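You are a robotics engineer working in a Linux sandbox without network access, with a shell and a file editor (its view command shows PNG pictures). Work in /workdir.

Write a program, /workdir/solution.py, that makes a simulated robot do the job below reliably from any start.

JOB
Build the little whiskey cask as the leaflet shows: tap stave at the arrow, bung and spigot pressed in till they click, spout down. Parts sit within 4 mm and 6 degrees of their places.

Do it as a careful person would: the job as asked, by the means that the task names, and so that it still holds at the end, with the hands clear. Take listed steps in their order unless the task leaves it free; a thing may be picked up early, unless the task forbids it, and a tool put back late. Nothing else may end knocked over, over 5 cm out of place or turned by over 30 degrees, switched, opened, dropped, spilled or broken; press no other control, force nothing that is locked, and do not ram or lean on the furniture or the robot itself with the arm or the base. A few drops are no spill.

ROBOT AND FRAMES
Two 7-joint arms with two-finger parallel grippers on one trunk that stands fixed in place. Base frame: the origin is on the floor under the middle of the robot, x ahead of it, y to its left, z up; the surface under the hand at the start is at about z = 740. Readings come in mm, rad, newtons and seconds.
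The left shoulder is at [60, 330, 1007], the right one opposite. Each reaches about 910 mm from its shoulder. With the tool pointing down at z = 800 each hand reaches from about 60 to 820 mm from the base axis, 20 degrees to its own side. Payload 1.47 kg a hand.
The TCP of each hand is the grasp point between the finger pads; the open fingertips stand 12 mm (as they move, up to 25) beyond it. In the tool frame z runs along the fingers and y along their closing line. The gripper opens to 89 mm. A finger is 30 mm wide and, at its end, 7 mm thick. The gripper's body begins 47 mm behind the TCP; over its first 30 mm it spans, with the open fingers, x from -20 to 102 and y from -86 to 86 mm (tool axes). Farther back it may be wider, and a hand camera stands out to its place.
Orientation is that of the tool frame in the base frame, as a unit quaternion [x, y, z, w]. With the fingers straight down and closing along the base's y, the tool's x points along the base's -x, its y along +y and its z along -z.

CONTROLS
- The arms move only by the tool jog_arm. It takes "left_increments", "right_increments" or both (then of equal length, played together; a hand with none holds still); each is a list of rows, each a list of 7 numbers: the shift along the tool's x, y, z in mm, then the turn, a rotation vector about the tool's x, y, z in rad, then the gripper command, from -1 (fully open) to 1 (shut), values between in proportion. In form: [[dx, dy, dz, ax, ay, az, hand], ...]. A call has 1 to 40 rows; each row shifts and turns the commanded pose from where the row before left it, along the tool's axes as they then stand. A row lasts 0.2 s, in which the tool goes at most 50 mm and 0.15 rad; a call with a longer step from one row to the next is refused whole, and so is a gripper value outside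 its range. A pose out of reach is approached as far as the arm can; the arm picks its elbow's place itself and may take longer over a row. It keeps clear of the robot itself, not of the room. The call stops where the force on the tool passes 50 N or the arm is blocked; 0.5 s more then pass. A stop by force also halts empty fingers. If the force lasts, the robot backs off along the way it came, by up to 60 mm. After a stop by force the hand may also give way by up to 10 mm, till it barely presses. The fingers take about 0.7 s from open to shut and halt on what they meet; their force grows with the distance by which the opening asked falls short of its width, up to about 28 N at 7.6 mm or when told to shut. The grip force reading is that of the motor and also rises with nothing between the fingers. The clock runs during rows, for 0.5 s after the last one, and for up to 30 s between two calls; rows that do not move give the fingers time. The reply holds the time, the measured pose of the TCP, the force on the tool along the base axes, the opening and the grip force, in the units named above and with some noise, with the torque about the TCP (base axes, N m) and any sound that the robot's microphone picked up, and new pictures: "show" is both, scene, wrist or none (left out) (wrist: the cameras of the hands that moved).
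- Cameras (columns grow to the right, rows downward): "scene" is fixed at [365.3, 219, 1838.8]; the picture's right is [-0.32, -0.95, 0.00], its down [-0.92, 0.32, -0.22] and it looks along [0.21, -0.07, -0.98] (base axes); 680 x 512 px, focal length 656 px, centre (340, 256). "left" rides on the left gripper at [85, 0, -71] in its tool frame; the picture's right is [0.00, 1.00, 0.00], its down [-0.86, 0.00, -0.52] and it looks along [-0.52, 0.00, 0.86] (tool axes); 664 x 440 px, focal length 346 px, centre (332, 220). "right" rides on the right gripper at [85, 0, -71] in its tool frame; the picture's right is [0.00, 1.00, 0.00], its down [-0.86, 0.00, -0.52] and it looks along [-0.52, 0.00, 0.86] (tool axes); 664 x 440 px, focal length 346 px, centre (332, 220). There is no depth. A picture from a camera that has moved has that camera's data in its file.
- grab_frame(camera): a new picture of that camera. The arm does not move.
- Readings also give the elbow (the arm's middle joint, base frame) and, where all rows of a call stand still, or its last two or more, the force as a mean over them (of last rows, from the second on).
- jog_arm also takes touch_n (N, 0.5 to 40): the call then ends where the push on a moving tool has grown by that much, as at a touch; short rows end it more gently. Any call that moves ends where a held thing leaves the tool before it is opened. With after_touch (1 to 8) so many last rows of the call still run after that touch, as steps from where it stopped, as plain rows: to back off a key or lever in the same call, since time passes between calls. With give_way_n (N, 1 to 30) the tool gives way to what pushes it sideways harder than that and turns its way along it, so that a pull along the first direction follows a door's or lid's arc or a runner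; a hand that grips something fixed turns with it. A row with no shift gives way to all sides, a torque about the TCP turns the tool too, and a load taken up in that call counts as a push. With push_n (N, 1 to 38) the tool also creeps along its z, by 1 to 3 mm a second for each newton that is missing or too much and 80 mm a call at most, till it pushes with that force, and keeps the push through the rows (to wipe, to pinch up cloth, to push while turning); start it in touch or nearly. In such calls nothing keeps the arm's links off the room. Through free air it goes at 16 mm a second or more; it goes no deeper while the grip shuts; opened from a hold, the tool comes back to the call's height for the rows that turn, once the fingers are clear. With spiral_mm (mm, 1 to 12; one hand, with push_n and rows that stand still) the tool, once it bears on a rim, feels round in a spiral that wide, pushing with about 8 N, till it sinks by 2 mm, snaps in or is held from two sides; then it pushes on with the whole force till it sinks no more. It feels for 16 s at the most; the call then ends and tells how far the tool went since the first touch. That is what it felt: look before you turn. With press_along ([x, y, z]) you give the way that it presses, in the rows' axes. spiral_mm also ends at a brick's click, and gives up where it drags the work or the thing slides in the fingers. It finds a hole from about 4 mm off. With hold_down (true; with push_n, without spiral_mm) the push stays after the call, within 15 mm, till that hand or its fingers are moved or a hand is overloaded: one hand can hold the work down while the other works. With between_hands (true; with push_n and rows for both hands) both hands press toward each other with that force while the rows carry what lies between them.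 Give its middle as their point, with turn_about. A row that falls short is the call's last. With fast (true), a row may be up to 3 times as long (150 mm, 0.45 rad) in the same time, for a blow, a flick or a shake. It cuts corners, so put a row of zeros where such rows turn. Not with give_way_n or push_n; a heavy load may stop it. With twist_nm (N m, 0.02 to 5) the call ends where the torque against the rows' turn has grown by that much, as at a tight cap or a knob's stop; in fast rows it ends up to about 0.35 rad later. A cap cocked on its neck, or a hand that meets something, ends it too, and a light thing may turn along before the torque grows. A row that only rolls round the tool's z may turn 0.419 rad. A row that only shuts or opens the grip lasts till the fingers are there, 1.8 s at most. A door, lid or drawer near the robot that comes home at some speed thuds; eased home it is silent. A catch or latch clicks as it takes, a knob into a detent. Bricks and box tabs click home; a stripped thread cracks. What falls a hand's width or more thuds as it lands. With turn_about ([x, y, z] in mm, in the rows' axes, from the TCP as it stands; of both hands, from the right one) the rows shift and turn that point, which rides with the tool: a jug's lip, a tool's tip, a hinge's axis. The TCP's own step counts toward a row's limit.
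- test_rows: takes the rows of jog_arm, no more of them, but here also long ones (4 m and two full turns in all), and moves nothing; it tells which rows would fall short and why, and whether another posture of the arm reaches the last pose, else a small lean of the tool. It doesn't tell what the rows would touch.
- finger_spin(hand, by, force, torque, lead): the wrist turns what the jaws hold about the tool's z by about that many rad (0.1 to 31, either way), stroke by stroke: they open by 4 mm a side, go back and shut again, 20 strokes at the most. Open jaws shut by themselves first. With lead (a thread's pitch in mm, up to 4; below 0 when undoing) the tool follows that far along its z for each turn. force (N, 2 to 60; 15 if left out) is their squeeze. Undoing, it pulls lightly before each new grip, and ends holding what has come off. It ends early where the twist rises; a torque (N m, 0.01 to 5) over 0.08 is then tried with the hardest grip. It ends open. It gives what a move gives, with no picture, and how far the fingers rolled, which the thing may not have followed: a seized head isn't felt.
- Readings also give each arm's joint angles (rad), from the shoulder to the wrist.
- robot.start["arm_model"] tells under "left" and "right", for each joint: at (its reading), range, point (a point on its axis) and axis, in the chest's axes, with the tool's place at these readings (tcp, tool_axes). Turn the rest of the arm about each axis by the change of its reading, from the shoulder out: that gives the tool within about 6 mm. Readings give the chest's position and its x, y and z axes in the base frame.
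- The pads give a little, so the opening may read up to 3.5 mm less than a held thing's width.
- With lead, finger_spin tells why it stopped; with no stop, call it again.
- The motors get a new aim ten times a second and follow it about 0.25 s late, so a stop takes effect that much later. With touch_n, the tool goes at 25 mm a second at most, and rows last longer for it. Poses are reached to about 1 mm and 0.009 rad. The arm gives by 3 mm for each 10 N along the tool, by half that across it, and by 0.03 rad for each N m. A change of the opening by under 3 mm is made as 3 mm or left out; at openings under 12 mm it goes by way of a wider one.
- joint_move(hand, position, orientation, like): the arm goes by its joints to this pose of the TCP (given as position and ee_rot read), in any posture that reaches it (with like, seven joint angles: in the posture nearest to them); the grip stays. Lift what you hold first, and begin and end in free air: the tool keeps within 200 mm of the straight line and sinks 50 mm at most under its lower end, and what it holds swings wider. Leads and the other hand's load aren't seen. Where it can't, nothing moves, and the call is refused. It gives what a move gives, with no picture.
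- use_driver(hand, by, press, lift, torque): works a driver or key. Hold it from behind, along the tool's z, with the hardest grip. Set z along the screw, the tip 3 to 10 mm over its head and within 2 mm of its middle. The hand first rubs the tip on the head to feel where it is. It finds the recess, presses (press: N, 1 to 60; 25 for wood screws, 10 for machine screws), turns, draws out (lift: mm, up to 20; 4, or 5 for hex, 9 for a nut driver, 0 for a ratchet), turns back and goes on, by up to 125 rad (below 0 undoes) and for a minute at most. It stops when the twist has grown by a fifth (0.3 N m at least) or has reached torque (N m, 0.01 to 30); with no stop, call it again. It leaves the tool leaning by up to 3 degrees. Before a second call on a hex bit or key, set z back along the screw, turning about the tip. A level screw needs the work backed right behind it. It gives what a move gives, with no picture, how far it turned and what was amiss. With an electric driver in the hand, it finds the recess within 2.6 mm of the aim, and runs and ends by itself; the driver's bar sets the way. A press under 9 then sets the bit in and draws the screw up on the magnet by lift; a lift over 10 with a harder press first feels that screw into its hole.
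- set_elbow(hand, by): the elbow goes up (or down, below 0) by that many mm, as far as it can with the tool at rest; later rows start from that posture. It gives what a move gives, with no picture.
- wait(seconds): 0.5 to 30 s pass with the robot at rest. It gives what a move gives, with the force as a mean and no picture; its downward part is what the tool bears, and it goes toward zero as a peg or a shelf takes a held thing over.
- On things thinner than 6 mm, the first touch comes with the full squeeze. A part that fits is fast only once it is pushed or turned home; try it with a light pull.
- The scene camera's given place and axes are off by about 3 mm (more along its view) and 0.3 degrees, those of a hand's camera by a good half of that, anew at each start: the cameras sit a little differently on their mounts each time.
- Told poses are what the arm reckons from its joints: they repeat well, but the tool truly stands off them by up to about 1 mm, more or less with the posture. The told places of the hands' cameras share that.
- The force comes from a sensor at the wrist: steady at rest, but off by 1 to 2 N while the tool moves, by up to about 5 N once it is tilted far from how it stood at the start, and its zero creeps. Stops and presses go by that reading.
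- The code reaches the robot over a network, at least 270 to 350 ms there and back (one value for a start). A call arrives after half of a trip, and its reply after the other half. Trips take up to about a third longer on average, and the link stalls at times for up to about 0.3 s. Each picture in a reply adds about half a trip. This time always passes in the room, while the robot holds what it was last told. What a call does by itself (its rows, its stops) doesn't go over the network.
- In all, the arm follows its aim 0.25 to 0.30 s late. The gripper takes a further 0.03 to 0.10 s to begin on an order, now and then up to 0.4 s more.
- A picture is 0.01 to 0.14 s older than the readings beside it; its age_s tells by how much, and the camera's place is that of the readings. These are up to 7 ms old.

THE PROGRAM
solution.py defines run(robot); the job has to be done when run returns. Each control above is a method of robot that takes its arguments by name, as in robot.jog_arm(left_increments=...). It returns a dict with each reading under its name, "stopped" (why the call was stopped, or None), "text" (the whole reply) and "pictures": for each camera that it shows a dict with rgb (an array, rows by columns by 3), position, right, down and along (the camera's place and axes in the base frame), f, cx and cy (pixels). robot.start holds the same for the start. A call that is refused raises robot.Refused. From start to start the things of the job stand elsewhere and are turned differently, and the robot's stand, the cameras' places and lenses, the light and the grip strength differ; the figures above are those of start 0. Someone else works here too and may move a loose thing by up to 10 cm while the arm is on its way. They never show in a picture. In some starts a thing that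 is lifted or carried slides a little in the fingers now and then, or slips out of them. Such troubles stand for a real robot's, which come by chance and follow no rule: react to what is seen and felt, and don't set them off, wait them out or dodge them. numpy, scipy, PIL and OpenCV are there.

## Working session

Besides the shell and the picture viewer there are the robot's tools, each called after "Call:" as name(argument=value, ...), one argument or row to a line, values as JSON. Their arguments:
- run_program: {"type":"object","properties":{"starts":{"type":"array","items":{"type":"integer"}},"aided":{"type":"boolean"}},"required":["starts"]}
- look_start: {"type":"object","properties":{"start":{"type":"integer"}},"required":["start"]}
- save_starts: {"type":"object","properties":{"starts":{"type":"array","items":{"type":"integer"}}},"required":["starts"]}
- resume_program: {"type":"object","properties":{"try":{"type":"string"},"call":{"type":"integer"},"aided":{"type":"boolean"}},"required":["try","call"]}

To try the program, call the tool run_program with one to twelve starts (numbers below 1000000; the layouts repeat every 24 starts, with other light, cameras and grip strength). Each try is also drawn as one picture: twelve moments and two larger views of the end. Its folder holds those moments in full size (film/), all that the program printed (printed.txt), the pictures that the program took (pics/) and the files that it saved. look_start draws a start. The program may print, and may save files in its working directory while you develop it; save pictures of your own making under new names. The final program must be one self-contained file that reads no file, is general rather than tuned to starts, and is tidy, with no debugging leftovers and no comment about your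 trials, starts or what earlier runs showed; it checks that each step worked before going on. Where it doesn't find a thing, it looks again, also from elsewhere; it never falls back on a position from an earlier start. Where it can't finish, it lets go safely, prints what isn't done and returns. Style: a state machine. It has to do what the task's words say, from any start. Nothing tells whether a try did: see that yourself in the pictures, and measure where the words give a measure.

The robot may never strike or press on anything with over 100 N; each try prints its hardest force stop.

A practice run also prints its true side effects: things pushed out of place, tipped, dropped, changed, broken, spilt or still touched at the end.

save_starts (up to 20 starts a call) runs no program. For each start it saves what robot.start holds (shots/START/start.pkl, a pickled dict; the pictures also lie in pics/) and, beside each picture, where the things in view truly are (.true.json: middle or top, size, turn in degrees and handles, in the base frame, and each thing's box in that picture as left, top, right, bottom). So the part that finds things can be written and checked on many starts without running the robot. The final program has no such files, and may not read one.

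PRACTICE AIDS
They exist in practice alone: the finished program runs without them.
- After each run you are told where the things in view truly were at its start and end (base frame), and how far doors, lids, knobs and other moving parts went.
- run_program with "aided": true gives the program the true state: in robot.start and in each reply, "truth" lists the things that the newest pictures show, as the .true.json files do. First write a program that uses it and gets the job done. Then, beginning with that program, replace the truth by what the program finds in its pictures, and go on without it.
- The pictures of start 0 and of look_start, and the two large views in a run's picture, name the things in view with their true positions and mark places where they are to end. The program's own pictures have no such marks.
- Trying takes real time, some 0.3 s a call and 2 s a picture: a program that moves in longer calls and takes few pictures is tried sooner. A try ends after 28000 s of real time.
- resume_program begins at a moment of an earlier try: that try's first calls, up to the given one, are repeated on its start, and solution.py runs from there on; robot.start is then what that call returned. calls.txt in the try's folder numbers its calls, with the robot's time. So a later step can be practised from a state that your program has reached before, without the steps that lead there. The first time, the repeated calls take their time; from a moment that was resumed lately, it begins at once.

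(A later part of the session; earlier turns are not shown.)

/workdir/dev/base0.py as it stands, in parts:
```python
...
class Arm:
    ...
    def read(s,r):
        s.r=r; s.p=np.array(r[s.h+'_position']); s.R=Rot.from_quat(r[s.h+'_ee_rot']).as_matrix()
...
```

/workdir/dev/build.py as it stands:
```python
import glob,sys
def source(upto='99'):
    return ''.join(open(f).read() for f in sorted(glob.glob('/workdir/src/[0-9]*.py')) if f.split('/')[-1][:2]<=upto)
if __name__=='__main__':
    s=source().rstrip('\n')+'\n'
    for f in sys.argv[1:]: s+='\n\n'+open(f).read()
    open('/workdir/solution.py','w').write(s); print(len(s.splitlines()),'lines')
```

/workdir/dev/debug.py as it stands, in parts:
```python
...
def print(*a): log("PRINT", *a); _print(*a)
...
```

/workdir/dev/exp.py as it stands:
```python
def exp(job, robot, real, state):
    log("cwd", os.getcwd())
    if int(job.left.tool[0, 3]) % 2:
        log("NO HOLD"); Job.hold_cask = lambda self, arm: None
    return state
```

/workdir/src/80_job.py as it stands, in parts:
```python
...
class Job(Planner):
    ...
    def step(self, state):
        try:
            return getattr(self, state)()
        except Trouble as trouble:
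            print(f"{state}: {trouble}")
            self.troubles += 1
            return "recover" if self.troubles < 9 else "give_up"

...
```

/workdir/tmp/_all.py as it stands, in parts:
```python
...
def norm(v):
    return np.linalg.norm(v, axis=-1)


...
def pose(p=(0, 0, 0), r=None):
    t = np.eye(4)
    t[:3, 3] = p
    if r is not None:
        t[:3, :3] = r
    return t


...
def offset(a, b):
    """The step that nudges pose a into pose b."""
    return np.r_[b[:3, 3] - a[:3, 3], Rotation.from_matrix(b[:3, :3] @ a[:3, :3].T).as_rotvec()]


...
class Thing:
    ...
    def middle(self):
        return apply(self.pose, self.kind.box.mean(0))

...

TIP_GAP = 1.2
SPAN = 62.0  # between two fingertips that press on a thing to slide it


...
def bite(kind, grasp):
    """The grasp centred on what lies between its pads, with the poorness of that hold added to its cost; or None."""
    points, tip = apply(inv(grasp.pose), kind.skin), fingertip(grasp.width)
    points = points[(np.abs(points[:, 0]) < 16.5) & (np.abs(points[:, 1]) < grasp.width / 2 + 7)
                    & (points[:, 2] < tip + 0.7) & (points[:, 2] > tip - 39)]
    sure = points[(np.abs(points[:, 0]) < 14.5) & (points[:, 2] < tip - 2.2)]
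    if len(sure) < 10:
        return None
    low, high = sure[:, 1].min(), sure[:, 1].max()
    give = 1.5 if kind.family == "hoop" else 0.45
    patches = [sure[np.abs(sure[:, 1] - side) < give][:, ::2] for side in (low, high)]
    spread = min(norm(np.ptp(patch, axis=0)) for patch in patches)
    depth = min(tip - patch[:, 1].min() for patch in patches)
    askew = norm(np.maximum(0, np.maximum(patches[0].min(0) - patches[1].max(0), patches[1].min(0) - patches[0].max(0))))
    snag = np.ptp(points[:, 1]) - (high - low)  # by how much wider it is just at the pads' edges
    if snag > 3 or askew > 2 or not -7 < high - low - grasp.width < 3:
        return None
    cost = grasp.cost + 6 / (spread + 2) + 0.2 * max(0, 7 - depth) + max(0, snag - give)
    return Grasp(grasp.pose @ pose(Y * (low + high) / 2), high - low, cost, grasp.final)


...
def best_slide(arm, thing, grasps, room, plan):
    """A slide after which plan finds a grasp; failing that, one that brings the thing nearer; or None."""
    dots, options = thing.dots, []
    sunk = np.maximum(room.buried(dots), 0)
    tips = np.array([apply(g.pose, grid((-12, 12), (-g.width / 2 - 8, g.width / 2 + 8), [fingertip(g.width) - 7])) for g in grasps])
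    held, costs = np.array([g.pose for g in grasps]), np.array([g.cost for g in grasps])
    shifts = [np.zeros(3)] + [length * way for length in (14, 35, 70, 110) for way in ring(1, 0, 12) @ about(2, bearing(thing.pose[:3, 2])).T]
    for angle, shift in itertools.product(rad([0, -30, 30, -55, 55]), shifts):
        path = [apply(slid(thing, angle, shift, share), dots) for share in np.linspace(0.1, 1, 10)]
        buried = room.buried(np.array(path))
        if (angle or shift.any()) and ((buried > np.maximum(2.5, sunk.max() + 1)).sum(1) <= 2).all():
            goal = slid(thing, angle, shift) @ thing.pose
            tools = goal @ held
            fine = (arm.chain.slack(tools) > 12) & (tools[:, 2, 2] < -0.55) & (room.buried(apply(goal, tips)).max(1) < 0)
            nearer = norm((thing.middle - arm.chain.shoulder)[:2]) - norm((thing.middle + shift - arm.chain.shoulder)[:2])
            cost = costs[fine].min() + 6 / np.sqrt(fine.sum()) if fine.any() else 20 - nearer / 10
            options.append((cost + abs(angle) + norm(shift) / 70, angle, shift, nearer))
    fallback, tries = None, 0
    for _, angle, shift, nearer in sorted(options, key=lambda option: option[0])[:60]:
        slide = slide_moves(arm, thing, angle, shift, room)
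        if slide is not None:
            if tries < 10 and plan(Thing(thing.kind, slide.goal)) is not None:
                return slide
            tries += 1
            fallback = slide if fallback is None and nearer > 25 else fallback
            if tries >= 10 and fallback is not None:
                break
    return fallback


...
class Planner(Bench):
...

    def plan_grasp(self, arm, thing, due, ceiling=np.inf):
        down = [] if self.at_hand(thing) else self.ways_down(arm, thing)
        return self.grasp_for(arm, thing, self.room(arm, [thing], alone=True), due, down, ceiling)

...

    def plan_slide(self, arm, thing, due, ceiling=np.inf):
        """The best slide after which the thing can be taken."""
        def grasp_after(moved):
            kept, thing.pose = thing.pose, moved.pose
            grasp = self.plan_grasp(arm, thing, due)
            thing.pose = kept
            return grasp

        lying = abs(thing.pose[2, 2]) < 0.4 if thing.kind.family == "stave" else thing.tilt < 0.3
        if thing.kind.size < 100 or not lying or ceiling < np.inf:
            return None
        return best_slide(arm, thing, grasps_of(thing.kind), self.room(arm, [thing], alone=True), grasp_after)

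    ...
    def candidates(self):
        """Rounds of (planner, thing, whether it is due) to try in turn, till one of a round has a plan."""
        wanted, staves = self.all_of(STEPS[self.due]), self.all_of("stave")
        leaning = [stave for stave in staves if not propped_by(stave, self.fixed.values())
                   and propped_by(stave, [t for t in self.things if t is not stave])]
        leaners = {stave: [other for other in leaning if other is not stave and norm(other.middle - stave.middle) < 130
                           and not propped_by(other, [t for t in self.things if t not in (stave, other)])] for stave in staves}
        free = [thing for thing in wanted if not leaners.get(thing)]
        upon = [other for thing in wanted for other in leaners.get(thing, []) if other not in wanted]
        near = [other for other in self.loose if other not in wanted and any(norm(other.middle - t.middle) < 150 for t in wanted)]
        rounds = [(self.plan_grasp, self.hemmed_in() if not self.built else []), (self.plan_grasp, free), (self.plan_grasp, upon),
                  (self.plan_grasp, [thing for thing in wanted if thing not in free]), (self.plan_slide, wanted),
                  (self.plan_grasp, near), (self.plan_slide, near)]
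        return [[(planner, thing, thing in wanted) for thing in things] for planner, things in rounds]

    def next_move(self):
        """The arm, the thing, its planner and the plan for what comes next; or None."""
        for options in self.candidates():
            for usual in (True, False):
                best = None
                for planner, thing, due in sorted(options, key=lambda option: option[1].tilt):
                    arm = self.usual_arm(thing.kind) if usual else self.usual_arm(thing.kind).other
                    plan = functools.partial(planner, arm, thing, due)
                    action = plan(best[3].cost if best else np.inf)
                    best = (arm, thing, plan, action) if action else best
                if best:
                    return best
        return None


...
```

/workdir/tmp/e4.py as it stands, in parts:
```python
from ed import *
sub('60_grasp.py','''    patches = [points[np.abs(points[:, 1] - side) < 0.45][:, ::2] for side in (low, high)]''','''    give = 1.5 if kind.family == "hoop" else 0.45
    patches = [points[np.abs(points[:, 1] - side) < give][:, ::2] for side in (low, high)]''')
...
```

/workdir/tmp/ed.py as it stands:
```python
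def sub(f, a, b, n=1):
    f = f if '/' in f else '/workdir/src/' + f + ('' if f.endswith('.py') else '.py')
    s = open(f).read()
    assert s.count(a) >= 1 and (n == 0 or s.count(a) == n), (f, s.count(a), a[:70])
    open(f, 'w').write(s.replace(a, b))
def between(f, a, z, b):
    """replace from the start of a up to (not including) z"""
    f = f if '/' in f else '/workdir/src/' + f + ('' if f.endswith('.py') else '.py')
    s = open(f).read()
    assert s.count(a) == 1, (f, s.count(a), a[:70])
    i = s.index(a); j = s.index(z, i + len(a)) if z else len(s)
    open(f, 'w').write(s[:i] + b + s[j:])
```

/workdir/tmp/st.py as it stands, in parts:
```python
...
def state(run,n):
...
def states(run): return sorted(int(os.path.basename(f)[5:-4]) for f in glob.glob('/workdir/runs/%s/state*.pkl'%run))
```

```bash
cd /workdir/tmp; cat > x2.py <<'E'
from ed import *
sub('60_grasp','''TIP_GAP = 1.2
''','''TIP_GAP = 1.2
FAIR = 20.0  # grasps that cost more are a last resort
''')
sub('60_grasp','''max(0, snag - give)
''','''max(0, snag - give)
    cost += FAIR * (kind.family == "stave" and grasp.width > 30 and high - low < grasp.width - 4)  # only on the slopes of its edges
''')
sub('60_grasp','''    shifts = [np.zeros(3)]''','''    # Only a thing that rocks bears evenly on both fingertips, and turns with them for certain.
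    turning = 1 if thing.kind.family == "stave" and thing.pose[2, 1] < 0 else 5
    shifts = [np.zeros(3)]''')
sub('60_grasp','cost + abs(angle) + norm(shift) / 70','cost + turning * abs(angle) + norm(shift) / 70')
sub('75_plan','''    def plan_grasp(self, arm, thing, due, ceiling=np.inf):
''','''    def plan_any_grasp(self, arm, thing, due, ceiling=np.inf):
        return self.plan_grasp(arm, thing, due, ceiling)

    def plan_grasp(self, arm, thing, due, ceiling=FAIR):
''')
sub('75_plan','''    def plan_slide(self, arm, thing, due, ceiling=np.inf):
        """The best slide after which the thing can be taken."""''','''    def plan_slide(self, arm, thing, due, rival=None):
        """The best slide after which the thing can be taken, unless another thing has one already."""''')
sub('75_plan','or not lying or ceiling < np.inf:','or not lying or rival is not None:')
sub('75_plan','''(self.plan_grasp, near), (self.plan_slide, near)]''','''(self.plan_grasp, near), (self.plan_any_grasp, wanted), (self.plan_slide, near), (self.plan_any_grasp, near)]''')
sub('75_plan','action = plan(best[3].cost if best else np.inf)','action = plan(best[3].cost) if best else plan()')
E
python3 x2.py; cat > x1.py <<'E'
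from st import *
import time
for run,n in (('021_start303',[s for s in states('021_start303') if s<329][-1]),('021_start303',[s for s in states('021_start303') if s<555][-1]),('021_start273',[s for s in states('021_start273') if s<547][-1]),('020_start244',[s for s in states('020_start244') if s<483][-1])):
    j,st=state(run,n);t=time.time();m=j.next_move()
    if m is None: print(run,n,None);continue
    a=m[3];print(run,n,st,m[0].side,m[1].kind.name,m[1].middle.round(),type(a).__name__,round(a.cost,1),offset(m[1].pose,a.goal).round(2) if isinstance(a,Slide) else a.width,round(time.time()-t))
j,st=state('021_start264',263);print(j.step('choose'),j.step('approach'))
E
python3 x1.py 2>&1 | tail; cat ../dev/debug.py | head -90
```

```text
021_start303 324 choose left oak stave [663. 204. 749.] Grasp 9.0 42.29600789615256 3
021_start303 544 choose left oak stave [778. 375. 749.] Grasp 10.7 43.391799072086556 1
021_start273 541 choose left oak stave [781. 220. 749.] Grasp 10.7 43.22235421540333 1
020_start244 480 choose left oak stave [493. 311. 755.] Slide 0.2 [  34.6  -104.42    0.      0.      0.      0.  ] 4
approach take
# ---- development hooks (not part of the final program)
import os, pickle, sys, time, traceback
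np.set_printoptions(precision=2, suppress=True, linewidth=200)
LOG = open("log.txt", "w", buffering=1)
DBG = dict(calls=0, n=0, job=None, t0=time.time())
CONF = eval(open("/workdir/dev/conf.txt").read())
import builtins; _print = builtins.print
def log(*a): _print("[%d]" % DBG["calls"], *a, file=LOG)
def deg(step): return (np.array(step) * [1, 1, 1, 57.3, 57.3, 57.3]).round(1)
def overlay(tag, views, things):
    ims = []
    for v in views[-4:]:
        im = cv2.resize((255 * (v.rgb[..., ::-1] / 255.) ** .7).astype(np.uint8), None, fx=2, fy=2, interpolation=cv2.INTER_CUBIC)
        for n, th in enumerate(things):
            k, w = v.shown_edges(th.kind.shape, th.pose)
            for p in (v.project(apply(th.pose, th.kind.shape.points[k])) + .5) * 2 - .5:
                cv2.circle(im, tuple(np.round(p).astype(int).tolist()), 1, [(0, 255, 0), (255, 0, 255), (255, 255, 0)][n % 3], -1)
        u = np.clip(v.project(things[0].middle) * 2 - 280, 0, v.size * 2 - 560).astype(int)
        ims.append(im[u[1]:u[1] + 560, u[0]:u[0] + 560])
    name = "d%03d_%s.jpg" % (DBG["calls"], tag.replace(" ", "_"))
    cv2.imwrite(name, np.hstack(ims))
def wrap(cls, name):
    def deco(f):
        old = getattr(cls, name)
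        setattr(cls, name, lambda self, *a, **k: f(old, self, *a, **k))
    return deco
@wrap(View, "__init__")
def _(old, self, picture, *a, **k):
    old(self, picture, *a, **k); self.rgb = picture["rgb"]
@wrap(Arm, "snap")
def _(old, self):
    DBG["calls"] += 1; v = old(self); v.call = DBG["calls"]
    pickle.dump(dict(lens=(v.f, *(v.centre + 0.5)), told=v.told, pose=v.pose, tool=self.tool, width=self.width, screens=v.screens, side=self.side,
                     held=self.held and (self.held.kind.name, self.held.pose), png=cv2.imencode(".png", v.rgb)[1]), open("v%03d.pkl" % DBG["calls"], "wb"))
    return v
def terr(thing):
    T = [t for t in DBG.get("truth", []) if thing.kind.family in t["name"].split()]
    if not T: return ""
    t = min(T, key=lambda t: norm(thing.middle - t["centre"]))
    return "ERR %s" % (thing.middle - t["centre"]).round(1)
class Spy:
    def __init__(self, robot): self.r = robot
    def __getattr__(self, n): return getattr(self.r, n)
    def grab_frame(self, **k):
        r = self.r.grab_frame(**k)
        if "truth" in r: DBG["truth"] = r["truth"] + [t for t in DBG.get("new", []) if not any(u["name"] == t["name"] and norm(np.subtract(u["centre"], t["centre"])) < 15 for u in r["truth"])]; DBG["new"] = r["truth"]
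        return r
@wrap(Arm, "call")
def _(old, self, control, **k):
    r = old(self, control, **k)
    DBG["calls"] += 1
    extra = ["%s=%s" % (k, r[k]) for k in r if k.startswith(("heard", "the ", "stops so"))]
    log("  ", self.side[0], control[:4], len(k.get(self.side + "_increments", [])), "T" if "touch_n" in k else "", self.tool[:3, 3].round(1), "w", self.width, "F", self.force, "t", r["t"],
        *(["STOP", "touch" if "as much as was asked" in r["stopped"] else r["stopped"].split("): ")[-1][:60]] if r["stopped"] else []), *extra)
    return r
@wrap(Arm, "feel")
def _(old, self, *a, **k):
    left = old(self, *a, **k); log("feel left %.1f" % left); return left
@wrap(Bench, "refit")
def _(old, self, thing, views, *a, **k):
    before = thing.pose; ok = old(self, thing, views, *a, **k)
    log("refit", thing.kind.name, ok, "%.2f" % thing.score, thing.middle.round(1), "tilt %.1f" % np.degrees(thing.tilt), deg(offset(before, thing.pose)), terr(thing))
    if len(views) < 5: overlay("refit", views, [thing])
    return ok
@wrap(Bench, "check_load")
def _(old, self, arm, views):
    before = arm.held.pose
    try: old(self, arm, views)
    finally:
        log("load %.2f" % arm.held.score, deg(offset(before, arm.held.pose)), terr(arm.load)); overlay("load", views, [arm.load])
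@wrap(Bench, "set_up_camera")
def _(old, self, arm, views):
    t = old(self, arm, views); log("camera", arm.side, deg(offset(SAME, arm.mount) * [1, 1, 1, 10, 10, 10]), "told", deg(offset(CAMERA, arm.camera)), "stand", t[:3, 3], np.degrees(bearing(t[:3, 0]))); return t
@wrap(Bench, "find_loose")
def _(old, self, views):
    m = old(self, views); log("missing", m, "strays", len(self.strays))
    for t in self.things: log("  ", t.kind.name, "%.2f" % t.score, t.middle.round(), "tilt %.0f" % np.degrees(t.tilt))
    return m
@wrap(Bench, "recheck")
def _(old, self, thing, views, *a):
    before = thing.pose; ok = old(self, thing, views, *a)
    if not ok or np.dot(apart(before, thing.pose), (1, 60)) > 1.5:
        log("recheck", thing.kind.name, ok, thing.middle.round(), deg(offset(before, thing.pose)))
        if not ok: overlay("recheck", views, [thing])
    return ok
@wrap(Bench, "move_stand")
def _(old, self, t):
    log("stand moved", deg(offset(self.stand, t))); old(self, t)
@wrap(Job, "sighted")
def _(old, self, shape, t, views, *a, **k):
```

```bash
cd /workdir; sed -n '/^def run/,$p' dev/debug.py | head -50; python3 - <<'E'
s=open('/workdir/dev/build.py').read()
s=s.replace("s+='\\n\\n'+open(f).read()","s+='\\n\\n'+open(f).read().replace('eval(open(\"/workdir/dev/conf.txt\").read())',open('/workdir/dev/conf.txt').read().strip())")
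open('/workdir/dev/build.py','w').write(s)
E
echo 'dict()' > dev/conf.txt; python3 dev/build.py dev/debug.py; grep -n "^CONF" solution.py; python3 -c "import ast;ast.parse(open('solution.py').read())"; df -h /workdir | tail -1
```

```text
def run(robot):
    start = robot.start
    if start["t"] < 0.1: CONF["resume"] = None
    if isinstance(CONF.get("resume"), list):
        files = ["/workdir/runs/%s/state%04d.pkl" % r for r in CONF["resume"]]
        CONF["resume"] = min(files, key=lambda f: abs(pickle.load(open(f, "rb"))[2]["reading"]["t"] - start["t"]))
        log("RESUME", CONF["resume"], start["t"])
    real = dict(start)
    if CONF.get("resume"):
        robot.start = start = {**pickle.load(open(CONF["resume"], "rb"))[2]["reading"], "pictures": {s: dict(position=np.zeros(3), along=Z, right=X) for s in ("left", "right")}}
    job, state = Job(Spy(robot)), "survey"
    if CONF.get("resume"): state = restore(job, CONF["resume"]); state = CONF.get("state", state)
    steps = 0
    try:
        if CONF.get("exp"):
            exec(open("/workdir/dev/exp.py").read(), globals()); state = exp(job, robot, real, state) or "done"
        while state != "done" and steps < CONF.get("steps", 9999) and state != CONF.get("until") and len(job.built) < CONF.get("built", 99) and job.troubles < CONF.get("troubles", 99):
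            if state not in ("approach", "take", "slide") and job.calibrated: dump(job, state)
            log("STATE", state, "built", len(job.built), "real %.0f" % (time.time() - DBG["t0"]))
            state = job.step(state); steps += 1
        dump(job, state)
    except Exception:
        log(traceback.format_exc()); _print(traceback.format_exc()[-500:])
    log("END", state, "built", len(job.built), "real %.0f" % (time.time() - DBG["t0"]))
    _print("END", state, "built", len(job.built), "calls", DBG["calls"])
2613 lines
2473:CONF = dict()
/dev/vda        252G  5.0G   77G   7% /
```

Call:
run_program(
  starts=[315,316,317,318,319,320,322,323],
  aided=true,
)

```text
start 315: the program ran to its end; ended at 1278 s after 634 calls; force stops 0; side effects: none; picture: runs/022_start315/film.png
truly, at the start (base frame, mm): cask stand middle [611.0, 64.0, 761.0], turned -90.0 degrees; tap stave middle [566.0, 357.0, 808.0], turned -90.0 degrees; oak stave middle [568.0, 285.0, 808.0], turned -90.0 degrees; oak stave middle [376.0, 179.0, 748.0], turned -1.0 degrees; oak stave middle [623.0, 440.0, 748.0], turned 122.0 degrees; oak stave middle [786.0, 401.0, 750.0], turned 84.0 degrees; oak stave middle [631.0, 152.0, 773.0], turned 14.0 degrees; oak stave middle [823.0, 342.0, 802.0], turned 28.0 degrees; oak stave middle [767.0, 320.0, 750.0], turned -3.0 degrees; iron hoop middle [554.0, -119.0, 746.0], turned -88.0 degrees; copper hoop middle [740.0, -100.0, 746.0], turned -90.0 degrees; brass hoop middle [482.0, -283.0, 746.0], turned -54.0 degrees; cask head middle [739.0, -251.0, 754.0], turned 116.0 degrees; bung middle [768.0, -3.0, 752.0], turned -54.0 degrees; brass spigot middle [766.0, 113.0, 773.0], turned -102.0 degrees; finial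 middle [570.0, -405.0, 759.0], turned -90.0 degrees
truly, at the end (base frame, mm): cask stand middle [611.0, 64.0, 761.0], turned -90.0 degrees; tap stave middle [677.0, 62.0, 826.0], turned 87.0 degrees; oak stave middle [663.0, 98.0, 826.0], turned 132.0 degrees; oak stave middle [572.0, 66.0, 826.0], turned -92.0 degrees; oak stave middle [433.0, 261.0, 748.0], turned -91.0 degrees; oak stave middle [785.0, 398.0, 750.0], turned 80.0 degrees; oak stave middle [402.0, 359.0, 802.0], turned 180.0 degrees; oak stave middle [394.0, 225.0, 753.0], turned -177.0 degrees; oak stave middle [768.0, 317.0, 749.0], turned -1.0 degrees; iron hoop middle [554.0, -119.0, 746.0], turned -88.0 degrees; copper hoop middle [740.0, -100.0, 746.0], turned -90.0 degrees; brass hoop middle [482.0, -283.0, 746.0], turned -54.0 degrees; cask head middle [739.0, -251.0, 754.0], turned 116.0 degrees; bung middle [768.0, -3.0, 752.0], turned -54.0 degrees; brass spigot middle [766.0, 113.0, 773.0], turned -102.0 degrees; finial middle [570.0, -405.0, 759.0], turned -90.0 degrees
set_stave: the oak stave doesn't go in
take: the oak stave slipped out of the left hand
set_down: the stand isn't where it was
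set_down: the stand isn't where it was
set_down: the stand isn't where it was
choose: no tap stave can be taken
set_down: the oak stave didn't stay as it was set down
choose: no tap stave can be taken
choose: no tap stave can be taken
choose: no tap stave can be taken
Not done: tap stave, oak stave, oak stave, oak stave, oak stave, oak stave, oak stave, oak stave, iron hoop, copper hoop, brass hoop, head, bung, spigot
END done built 0 calls 634

start 316: the program ran to its end; ended at 2529 s after 1266 calls; force stops 0; side effects: none; picture: runs/022_start316/film.png
truly, at the start (base frame, mm): cask stand middle [587.0, 58.0, 761.0], turned -94.0 degrees; tap stave middle [423.0, 366.0, 808.0], turned -70.0 degrees; oak stave middle [400.0, 262.0, 749.0], turned -174.0 degrees; oak stave middle [404.0, 188.0, 755.0], turned 105.0 degrees; oak stave middle [510.0, 515.0, 748.0], turned -165.0 degrees; oak stave middle [493.0, 309.0, 754.0], turned -162.0 degrees; oak stave middle [615.0, 251.0, 754.0], turned 1.0 degrees; oak stave middle [566.0, 526.0, 748.0], turned 13.0 degrees; oak stave middle [780.0, 243.0, 802.0], turned 63.0 degrees; iron hoop middle [573.0, -130.0, 746.0], turned 1.0 degrees; copper hoop middle [729.0, -110.0, 746.0], turned -81.0 degrees; brass hoop middle [399.0, -237.0, 746.0], turned -123.0 degrees; cask head middle [694.0, -270.0, 754.0], turned -9.0 degrees; bung middle [705.0, 27.0, 752.0], turned 179.0 degrees; brass spigot middle [754.0, 144.0, 773.0], turned -79.0 degrees; stave holder middle [526.0, 327.0, 750.0], turned -70.0 degrees
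truly, at the end (base frame, mm): cask stand middle [588.0, 58.0, 761.0], turned -94.0 degrees; tap stave middle [548.0, 61.0, 826.0], turned -94.0 degrees; oak stave middle [606.0, 109.0, 826.0], turned 174.0 degrees; oak stave middle [569.0, 98.0, 826.0], turned -140.0 degrees; oak stave middle [562.0, 23.0, 826.0], turned -49.0 degrees; iron hoop middle [601.0, 58.0, 841.0], turned 3.0 degrees; copper hoop middle [602.0, 58.0, 861.0], turned -128.0 degrees; brass hoop middle [602.0, 58.0, 882.0], turned -70.0 degrees; cask head middle [604.0, 57.0, 896.0], turned -48.0 degrees; bung middle [604.0, 57.0, 910.0], turned 129.0 degrees; brass spigot middle [531.0, 63.0, 806.0], turned -94.0 degrees; finial middle [570.0, -405.0, 759.0], turned -90.0 degrees; finial middle [570.0, -475.0, 759.0], turned -90.0 degrees; stave holder middle [526.0, 327.0, 750.0], turned -70.0 degrees; spreader disc middle [570.0, -545.0, 753.0], turned -90.0 degrees; plain pillar middle [645.0, -545.0, 798.0], turned -90.0 degrees
choose: no tap stave can be taken
slide: the oak stave didn't slide as it should
slide: the oak stave didn't slide as it should
slide: the oak stave didn't slide as it should
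slide: the oak stave didn't slide as it should
slide: the oak stave didn't slide as it should
set_down: the oak stave didn't stay as it was set down
choose: no spigot can be taken
set_spigot: the spigot isn't in its place
choose: no spigot can be taken
choose: no spigot can be taken
choose: no spigot can be taken
choose: no spigot can be taken
choose: no spigot can be taken
choose: no spigot can be taken
choose: no spigot can be taken
Not done: spigot
END done built 13 calls 1266

start 317: the program ran to its end; ended at 463 s after 183 calls; force stops 0; side effects: none; picture: runs/022_start317/film.png
truly, at the start (base frame, mm): cask stand middle [620.0, 65.0, 761.0], turned 2.0 degrees; tap stave middle [578.0, 397.0, 808.0], turned -93.0 degrees; oak stave middle [463.0, 147.0, 748.0], turned -60.0 degrees; oak stave middle [483.0, 223.0, 748.0], turned 129.0 degrees; oak stave middle [727.0, 399.0, 807.0], turned -75.0 degrees; oak stave middle [676.0, 324.0, 769.0], turned 65.0 degrees; oak stave middle [606.0, 303.0, 767.0], turned -142.0 degrees; oak stave middle [754.0, 397.0, 809.0], turned -90.0 degrees; oak stave middle [771.0, 235.0, 764.0], turned -126.0 degrees; iron hoop middle [556.0, -130.0, 746.0], turned -67.0 degrees; copper hoop middle [722.0, -95.0, 746.0], turned -91.0 degrees; brass hoop middle [575.0, -296.0, 746.0], turned -7.0 degrees; cask head middle [727.0, -234.0, 754.0], turned 169.0 degrees; bung middle [782.0, 74.0, 757.0], turned -173.0 degrees; brass spigot middle [753.0, 111.0, 773.0], turned -78.0 degrees; stave holder middle [667.0, 325.0, 750.0], turned -90.0 degrees
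truly, at the end (base frame, mm): cask stand middle [620.0, 65.0, 761.0], turned 2.0 degrees; tap stave middle [348.0, 237.0, 749.0], turned -8.0 degrees; oak stave middle [463.0, 147.0, 748.0], turned -60.0 degrees; oak stave middle [483.0, 223.0, 748.0], turned 129.0 degrees; oak stave middle [822.0, 287.0, 755.0], turned -167.0 degrees; oak stave middle [804.0, 182.0, 763.0], turned 147.0 degrees; oak stave middle [714.0, 43.0, 806.0], turned -84.0 degrees; oak stave middle [666.0, 297.0, 748.0], turned -157.0 degrees; oak stave middle [824.0, 185.0, 748.0], turned 178.0 degrees; iron hoop middle [556.0, -130.0, 746.0], turned -67.0 degrees; copper hoop middle [722.0, -95.0, 746.0], turned -91.0 degrees; brass hoop middle [575.0, -296.0, 746.0], turned -7.0 degrees; cask head middle [727.0, -234.0, 754.0], turned 169.0 degrees; finial middle [570.0, -405.0, 759.0], turned -90.0 degrees; finial middle [570.0, -475.0, 759.0], turned -90.0 degrees; spreader disc middle [570.0, -545.0, 753.0], turned -90.0 degrees
set_stave: the stave met something on its way down
set_stave: the stand isn't where it was
set_stave: the stand isn't where it was
set_down: the stand isn't where it was
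choose: no tap stave can be taken
choose: no tap stave can be taken
choose: no tap stave can be taken
choose: no tap stave can be taken
choose: no tap stave can be taken
Not done: tap stave, oak stave, oak stave, oak stave, oak stave, oak stave, oak stave, oak stave, iron hoop, copper hoop, brass hoop, head, bung, spigot
END done built 0 calls 183

start 318: the program ran to its end; ended at 2347 s after 1178 calls; force stops 0; side effects: none; picture: runs/022_start318/film.png
truly, at the start (base frame, mm): cask stand middle [592.0, 53.0, 761.0], turned -89.0 degrees; tap stave middle [598.0, 341.0, 808.0], turned -86.0 degrees; oak stave middle [419.0, 192.0, 748.0], turned -74.0 degrees; oak stave middle [610.0, 198.0, 808.0], turned -86.0 degrees; oak stave middle [652.0, 347.0, 808.0], turned -110.0 degrees; oak stave middle [646.0, 253.0, 754.0], turned 180.0 degrees; oak stave middle [748.0, 118.0, 748.0], turned 80.0 degrees; oak stave middle [655.0, 463.0, 748.0], turned 79.0 degrees; oak stave middle [730.0, 302.0, 754.0], turned -174.0 degrees; iron hoop middle [586.0, -129.0, 746.0], turned -96.0 degrees; copper hoop middle [740.0, -100.0, 746.0], turned -90.0 degrees; brass hoop middle [447.0, -256.0, 746.0], turned -179.0 degrees; cask head middle [824.0, -268.0, 754.0], turned -140.0 degrees; bung middle [728.0, -27.0, 751.0], turned -85.0 degrees; brass spigot middle [741.0, 69.0, 773.0], turned -90.0 degrees; finial middle [570.0, -405.0, 759.0], turned -90.0 degrees
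truly, at the end (base frame, mm): cask stand middle [593.0, 53.0, 761.0], turned -89.0 degrees; tap stave middle [552.0, 52.0, 826.0], turned -89.0 degrees; oak stave middle [570.0, 16.0, 826.0], turned -44.0 degrees; oak stave middle [569.0, 90.0, 826.0], turned -134.0 degrees; oak stave middle [642.0, 90.0, 826.0], turned 136.0 degrees; oak stave middle [606.0, 105.0, 826.0], turned -179.0 degrees; iron hoop middle [606.0, 53.0, 840.0], turned -161.0 degrees; copper hoop middle [606.0, 53.0, 860.0], turned -119.0 degrees; brass hoop middle [606.0, 53.0, 881.0], turned -93.0 degrees; cask head middle [607.0, 54.0, 896.0], turned -143.0 degrees; bung middle [607.0, 54.0, 910.0], turned 66.0 degrees; brass spigot middle [537.0, 52.0, 806.0], turned -89.0 degrees; finial middle [570.0, -405.0, 759.0], turned -90.0 degrees; finial middle [570.0, -475.0, 759.0], turned -90.0 degrees; spreader disc middle [570.0, -545.0, 753.0], turned -90.0 degrees; plain pillar middle [645.0, -545.0, 798.0], turned -90.0 degrees
take: the fingers met something on the way to the oak stave
set_down: the oak stave slipped out of the left hand
take: the oak stave isn't between the fingers as it should be
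take: the oak stave slipped out of the left hand
take: the oak stave slipped out of the left hand
set_down: the oak stave didn't stay as it was set down
take: the oak stave slipped out of the left hand
take: the oak stave slipped out of the left hand
slide: the oak stave didn't slide as it should
choose: no spigot can be taken
The cask is built.
END done built 14 calls 1177

start 319: the program ran to its end; ended at 2715 s after 1373 calls; force stops 1, the hardest at 50 N; side effects: none; picture: runs/022_start319/film.png
truly, at the start (base frame, mm): cask stand middle [549.0, 60.0, 761.0], turned 90.0 degrees; tap stave middle [463.0, 362.0, 808.0], turned -74.0 degrees; oak stave middle [428.0, 312.0, 748.0], turned 171.0 degrees; oak stave middle [480.0, 199.0, 749.0], turned 33.0 degrees; oak stave middle [545.0, 437.0, 749.0], turned -88.0 degrees; oak stave middle [460.0, 313.0, 766.0], turned -69.0 degrees; oak stave middle [622.0, 253.0, 763.0], turned 111.0 degrees; oak stave middle [769.0, 440.0, 748.0], turned -28.0 degrees; oak stave middle [759.0, 295.0, 748.0], turned 156.0 degrees; iron hoop middle [524.0, -102.0, 746.0], turned -102.0 degrees; copper hoop middle [740.0, -100.0, 746.0], turned -90.0 degrees; brass hoop middle [554.0, -282.0, 746.0], turned -154.0 degrees; cask head middle [791.0, -297.0, 754.0], turned -5.0 degrees; bung middle [675.0, 12.0, 752.0], turned 150.0 degrees; brass spigot middle [764.0, 122.0, 773.0], turned -98.0 degrees; stave holder middle [572.0, 316.0, 750.0], turned -74.0 degrees
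truly, at the end (base frame, mm): cask stand middle [549.0, 60.0, 761.0], turned 90.0 degrees; oak stave middle [536.0, 9.0, 826.0], turned 0.0 degrees; oak stave middle [486.0, 60.0, 826.0], turned -90.0 degrees; oak stave middle [500.0, 24.0, 826.0], turned -45.0 degrees; oak stave middle [572.0, 23.0, 826.0], turned 45.0 degrees; iron hoop middle [538.0, 60.0, 840.0], turned -114.0 degrees; copper hoop middle [537.0, 60.0, 860.0], turned -69.0 degrees; brass hoop middle [537.0, 60.0, 881.0], turned -91.0 degrees; cask head middle [536.0, 60.0, 896.0], turned 83.0 degrees; bung middle [536.0, 60.0, 911.0], turned 138.0 degrees; brass spigot middle [619.0, 441.0, 759.0], turned 16.0 degrees; stave holder middle [572.0, 316.0, 750.0], turned -74.0 degrees; finial middle [570.0, -405.0, 759.0], turned -90.0 degrees; sealing ring middle [645.0, -405.0, 752.0], turned -90.0 degrees; finial middle [570.0, -475.0, 759.0], turned -90.0 degrees; knurled pillar middle [720.0, -405.0, 803.0], turned -90.0 degrees
choose: no tap stave can be taken
take: the oak stave slipped out of the left hand
set_down: the oak stave didn't stay as it was set down
take: the oak stave slipped out of the left hand
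take: the iron hoop slipped out of the right hand
take: the copper hoop slipped out of the right hand
take: the copper hoop slipped out of the right hand
set_spigot: no clear way for the right arm
set_spigot: no clear way for the right arm
set_spigot: the right hand can't get at the cask
set_down: the spigot didn't stay as it was set down
set_spigot: the right hand can't get at the cask
set_down: the spigot didn't stay as it was set down
set_spigot: the right hand can't get at the cask
set_spigot: the right hand can't get at the cask
set_down: the spigot didn't stay as it was set down
Not done: spigot
END done built 13 calls 1369

start 320: the program ran to its end; ended at 1205 s after 594 calls; force stops 0; side effects: none; picture: runs/022_start320/film.png
truly, at the start (base frame, mm): cask stand middle [602.0, 12.0, 761.0], turned -95.0 degrees; tap stave middle [566.0, 307.0, 808.0], turned -90.0 degrees; oak stave middle [432.0, 144.0, 748.0], turned -14.0 degrees; oak stave middle [509.0, -16.0, 759.0], turned -125.0 degrees; oak stave middle [625.0, 307.0, 808.0], turned 46.0 degrees; oak stave middle [648.0, 235.0, 808.0], turned -90.0 degrees; oak stave middle [744.0, 159.0, 754.0], turned -71.0 degrees; oak stave middle [693.0, 362.0, 750.0], turned 3.0 degrees; oak stave middle [834.0, 248.0, 748.0], turned 71.0 degrees; iron hoop middle [555.0, -162.0, 746.0], turned -104.0 degrees; copper hoop middle [740.0, -150.0, 746.0], turned -90.0 degrees; brass hoop middle [565.0, -327.0, 746.0], turned -117.0 degrees; cask head middle [761.0, -303.0, 754.0], turned -35.0 degrees; bung middle [752.0, -33.0, 752.0], turned 22.0 degrees; brass spigot middle [761.0, 77.0, 773.0], turned -92.0 degrees; stave holder middle [650.0, 235.0, 750.0], turned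 -90.0 degrees
truly, at the end (base frame, mm): cask stand middle [602.0, 12.0, 761.0], turned -95.0 degrees; tap stave middle [561.0, 16.0, 826.0], turned -95.0 degrees; oak stave middle [647.0, -30.0, 826.0], turned 39.0 degrees; oak stave middle [666.0, 4.0, 826.0], turned 85.0 degrees; oak stave middle [609.0, -41.0, 826.0], turned -6.0 degrees; oak stave middle [574.0, -22.0, 826.0], turned -51.0 degrees; oak stave middle [620.0, 62.0, 826.0], turned 174.0 degrees; oak stave middle [656.0, 42.0, 826.0], turned 128.0 degrees; oak stave middle [834.0, 248.0, 748.0], turned 71.0 degrees; iron hoop middle [555.0, -162.0, 746.0], turned -104.0 degrees; copper hoop middle [740.0, -150.0, 746.0], turned -90.0 degrees; brass hoop middle [565.0, -327.0, 746.0], turned -117.0 degrees; cask head middle [761.0, -303.0, 754.0], turned -35.0 degrees; bung middle [752.0, -33.0, 752.0], turned 22.0 degrees; brass spigot middle [761.0, 77.0, 773.0], turned -92.0 degrees; finial middle [570.0, -455.0, 759.0], turned -90.0 degrees
choose: no oak stave can be taken
choose: no oak stave can be taken
choose: no oak stave can be taken
choose: no oak stave can be taken
choose: no oak stave can be taken
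choose: no oak stave can be taken
choose: no oak stave can be taken
choose: no oak stave can be taken
choose: no oak stave can be taken
Not done: oak stave, iron hoop, copper hoop, brass hoop, head, bung, spigot
END done built 7 calls 594

start 322: the program ran to its end; ended at 1816 s after 855 calls; force stops 0; side effects: none; picture: runs/022_start322/film.png
truly, at the start (base frame, mm): cask stand middle [563.0, 83.0, 761.0], turned -93.0 degrees; tap stave middle [566.0, 357.0, 808.0], turned -90.0 degrees; oak stave middle [483.0, 291.0, 748.0], turned 88.0 degrees; oak stave middle [485.0, 239.0, 748.0], turned 79.0 degrees; oak stave middle [648.0, 357.0, 808.0], turned -90.0 degrees; oak stave middle [648.0, 285.0, 808.0], turned -90.0 degrees; oak stave middle [612.0, 239.0, 754.0], turned 2.0 degrees; oak stave middle [587.0, 449.0, 748.0], turned -124.0 degrees; oak stave middle [840.0, 400.0, 748.0], turned -55.0 degrees; iron hoop middle [493.0, -112.0, 746.0], turned 10.0 degrees; copper hoop middle [682.0, -120.0, 746.0], turned -74.0 degrees; brass hoop middle [474.0, -291.0, 746.0], turned -83.0 degrees; cask head middle [888.0, -215.0, 754.0], turned -108.0 degrees; bung middle [728.0, 18.0, 754.0], turned -107.0 degrees; brass spigot middle [723.0, 121.0, 773.0], turned -91.0 degrees; stave holder middle [650.0, 285.0, 750.0], turned -90.0 degrees
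truly, at the end (base frame, mm): cask stand middle [563.0, 83.0, 761.0], turned -93.0 degrees; tap stave middle [522.0, 85.0, 826.0], turned -93.0 degrees; oak stave middle [626.0, 77.0, 826.0], turned 87.0 degrees; oak stave middle [615.0, 116.0, 826.0], turned 131.0 degrees; oak stave middle [572.0, 30.0, 826.0], turned -4.0 degrees; oak stave middle [536.0, 48.0, 826.0], turned -48.0 degrees; oak stave middle [613.0, 241.0, 754.0], turned -1.0 degrees; oak stave middle [608.0, 43.0, 826.0], turned 41.0 degrees; oak stave middle [580.0, 133.0, 826.0], turned 177.0 degrees; iron hoop middle [493.0, -112.0, 746.0], turned 10.0 degrees; copper hoop middle [682.0, -120.0, 746.0], turned -74.0 degrees; brass hoop middle [474.0, -291.0, 746.0], turned -83.0 degrees; cask head middle [888.0, -215.0, 754.0], turned -108.0 degrees; bung middle [728.0, 18.0, 754.0], turned -107.0 degrees; brass spigot middle [723.0, 121.0, 773.0], turned -91.0 degrees; finial middle [570.0, -405.0, 759.0], turned -90.0 degrees
set_down: the oak stave didn't stay as it was set down
slide: the oak stave didn't slide as it should
slide: the oak stave didn't slide as it should
slide: the oak stave didn't slide as it should
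slide: the oak stave didn't slide as it should
take: the oak stave isn't between the fingers as it should be
slide: the oak stave didn't slide as it should
slide: the oak stave didn't slide as it should
slide: the oak stave didn't slide as it should
slide: the oak stave didn't slide as it should
Not done: oak stave, iron hoop, copper hoop, brass hoop, head, bung, spigot
END done built 7 calls 854

start 323: the program did not end by itself; ended at 41 s after 24 calls; force stops 0; side effects: none; picture: runs/022_start323/film.png
truly, at the start (base frame, mm): cask stand middle [557.0, 153.0, 761.0], turned -87.0 degrees; tap stave middle [558.0, 458.0, 808.0], turned -90.0 degrees; oak stave middle [452.0, 347.0, 802.0], turned -87.0 degrees; oak stave middle [635.0, 379.0, 768.0], turned -33.0 degrees; oak stave middle [600.0, 476.0, 803.0], turned 91.0 degrees; oak stave middle [655.0, 518.0, 749.0], turned -128.0 degrees; oak stave middle [714.0, 245.0, 748.0], turned -89.0 degrees; oak stave middle [728.0, 457.0, 808.0], turned -90.0 degrees; oak stave middle [777.0, 347.0, 748.0], turned -179.0 degrees; iron hoop middle [580.0, 0.0, 746.0], turned -90.0 degrees; copper hoop middle [729.0, 10.0, 746.0], turned -102.0 degrees; brass hoop middle [479.0, -161.0, 746.0], turned 140.0 degrees; cask head middle [798.0, -182.0, 754.0], turned -78.0 degrees; bung middle [806.0, 140.0, 751.0], turned -21.0 degrees; brass spigot middle [762.0, 173.0, 773.0], turned -102.0 degrees; stave holder middle [650.0, 385.0, 750.0], turned -90.0 degrees
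truly, at the end (base frame, mm): cask stand middle [557.0, 153.0, 761.0], turned -87.0 degrees; tap stave middle [558.0, 458.0, 808.0], turned -90.0 degrees; oak stave middle [452.0, 347.0, 802.0], turned -87.0 degrees; oak stave middle [635.0, 379.0, 768.0], turned -33.0 degrees; oak stave middle [600.0, 476.0, 803.0], turned 91.0 degrees; oak stave middle [655.0, 518.0, 749.0], turned -128.0 degrees; oak stave middle [714.0, 245.0, 748.0], turned -89.0 degrees; oak stave middle [728.0, 457.0, 808.0], turned -90.0 degrees; oak stave middle [777.0, 347.0, 748.0], turned -179.0 degrees; iron hoop middle [580.0, 0.0, 746.0], turned -90.0 degrees; copper hoop middle [729.0, 10.0, 746.0], turned -102.0 degrees; brass hoop middle [479.0, -161.0, 746.0], turned 140.0 degrees; cask head middle [798.0, -182.0, 754.0], turned -78.0 degrees; bung middle [806.0, 140.0, 751.0], turned -21.0 degrees; brass spigot middle [762.0, 173.0, 773.0], turned -102.0 degrees; finial middle [570.0, -375.0, 759.0], turned -90.0 degrees
```

```bash
cd /workdir; tail -5 runs/022_start323/log.txt | cut -c1-200; cat runs/022_start323/printed.txt | tail -5; tail -2 runs/022_start323/calls.txt; for s in 315 317; do grep -E "camera|stand|missing" runs/022_start$s/log.txt | grep -v CONFIRM | head -12 | cut -c1-190; done; grep -h "END" runs/022*/log.txt
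```

```text
[15]    l jog_ 5  [ 556.3  171.6 1008.6] w 88.9 F [0.4 0.6 0.3] t 27.6
[17]    l jog_ 5  [ 716.9  202.8 1005.1] w 88.9 F [ 0.4  0.8 -0.2] t 30.1
[19]    l jog_ 7  [ 741.9  445.6 1003. ] w 88.9 F [0.4 1.1 0.1] t 33.8
[21]    l join 0  [ 541.9  461.4 1007. ] w 88.9 F [0.4 1.  0.1] t 37.2
[23]    l join 0  [ 380.4  468.5 1000.2] w 88.9 F [1.1 0.5 0. ] t 40.1
23 40.1 s joint_move
24 40.5 s grab_frame
[24] missing [] strays 0
[24]    stand 0.37 [638.  66. 761.] tilt 0
[31] camera left [ 2.3  0.2 -1.7 -1.5 -1.3 -1.3] told [-1.   0.4  0.8 -0.   0.1  0.1] stand [624.78  65.16 740.  ] -0.41611949972231677
[31] stand moved [-0.9 -0.9 -0.   0.  -0.   0.1]
[38] camera right [-0.  -1.6  4.4 -3.2  0.   0.1] told [-0.1 -1.   0.8 -0.   0.   0.1] stand [624.25  63.97 740.  ] -0.3011949031800305
[38] missing [] strays 0
[38]    stand 0.37 [637.  65. 761.] tilt 0
[397] stand moved [257.8 -43.7   0.   -0.   -0.  -90.4]
[397] missing [] strays 0
[397]    stand 0.37 [882.   9. 761.] tilt 0
[411] PRINT set_down: the stand isn't where it was
[440] stand moved [ 2.4  3.4 -0.  -0.   0.   0.4]
[24] missing ['oak stave'] strays 971
[24]    stand 0.65 [618.  64. 761.] tilt 0
[31] camera left [ 0.2  0.9  1.1  1.8 -0.9 -0.1] told [ 1.   0.2  0.7 -0.  -0.   0.1] stand [617.43  77.03 740.  ] -88.1740744049105
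[31] stand moved [-0.1  0.1  0.   0.  -0.  -0.1]
[38] camera right [-0.5  0.6 -0.5  0.   1.5  0.2] told [ 0.1  0.3  0.6 -0.   0.1  0. ] stand [618.95  77.98 740.  ] -88.0148940248028
[38] missing ['oak stave'] strays 954
[38]    stand 0.65 [618.  65. 761.] tilt 0
[60] PRINT set_stave: the stand isn't where it was
[61] PRINT set_stave: the stand isn't where it was
[62] PRINT set_down: the stand isn't where it was
[91] stand moved [281.4 -78.9  -0.    0.   -0.  169.2]
[91] missing ['spigot', 'bung', 'oak stave', 'oak stave'] strays 11147
[634] END done built 0 real 1719
[1266] END done built 13 real 3491
[183] END done built 0 real 861
[1177] END done built 14 real 3171
[1369] END done built 13 real 3897
[594] END done built 7 real 1635
[854] END done built 7 real 2248
```

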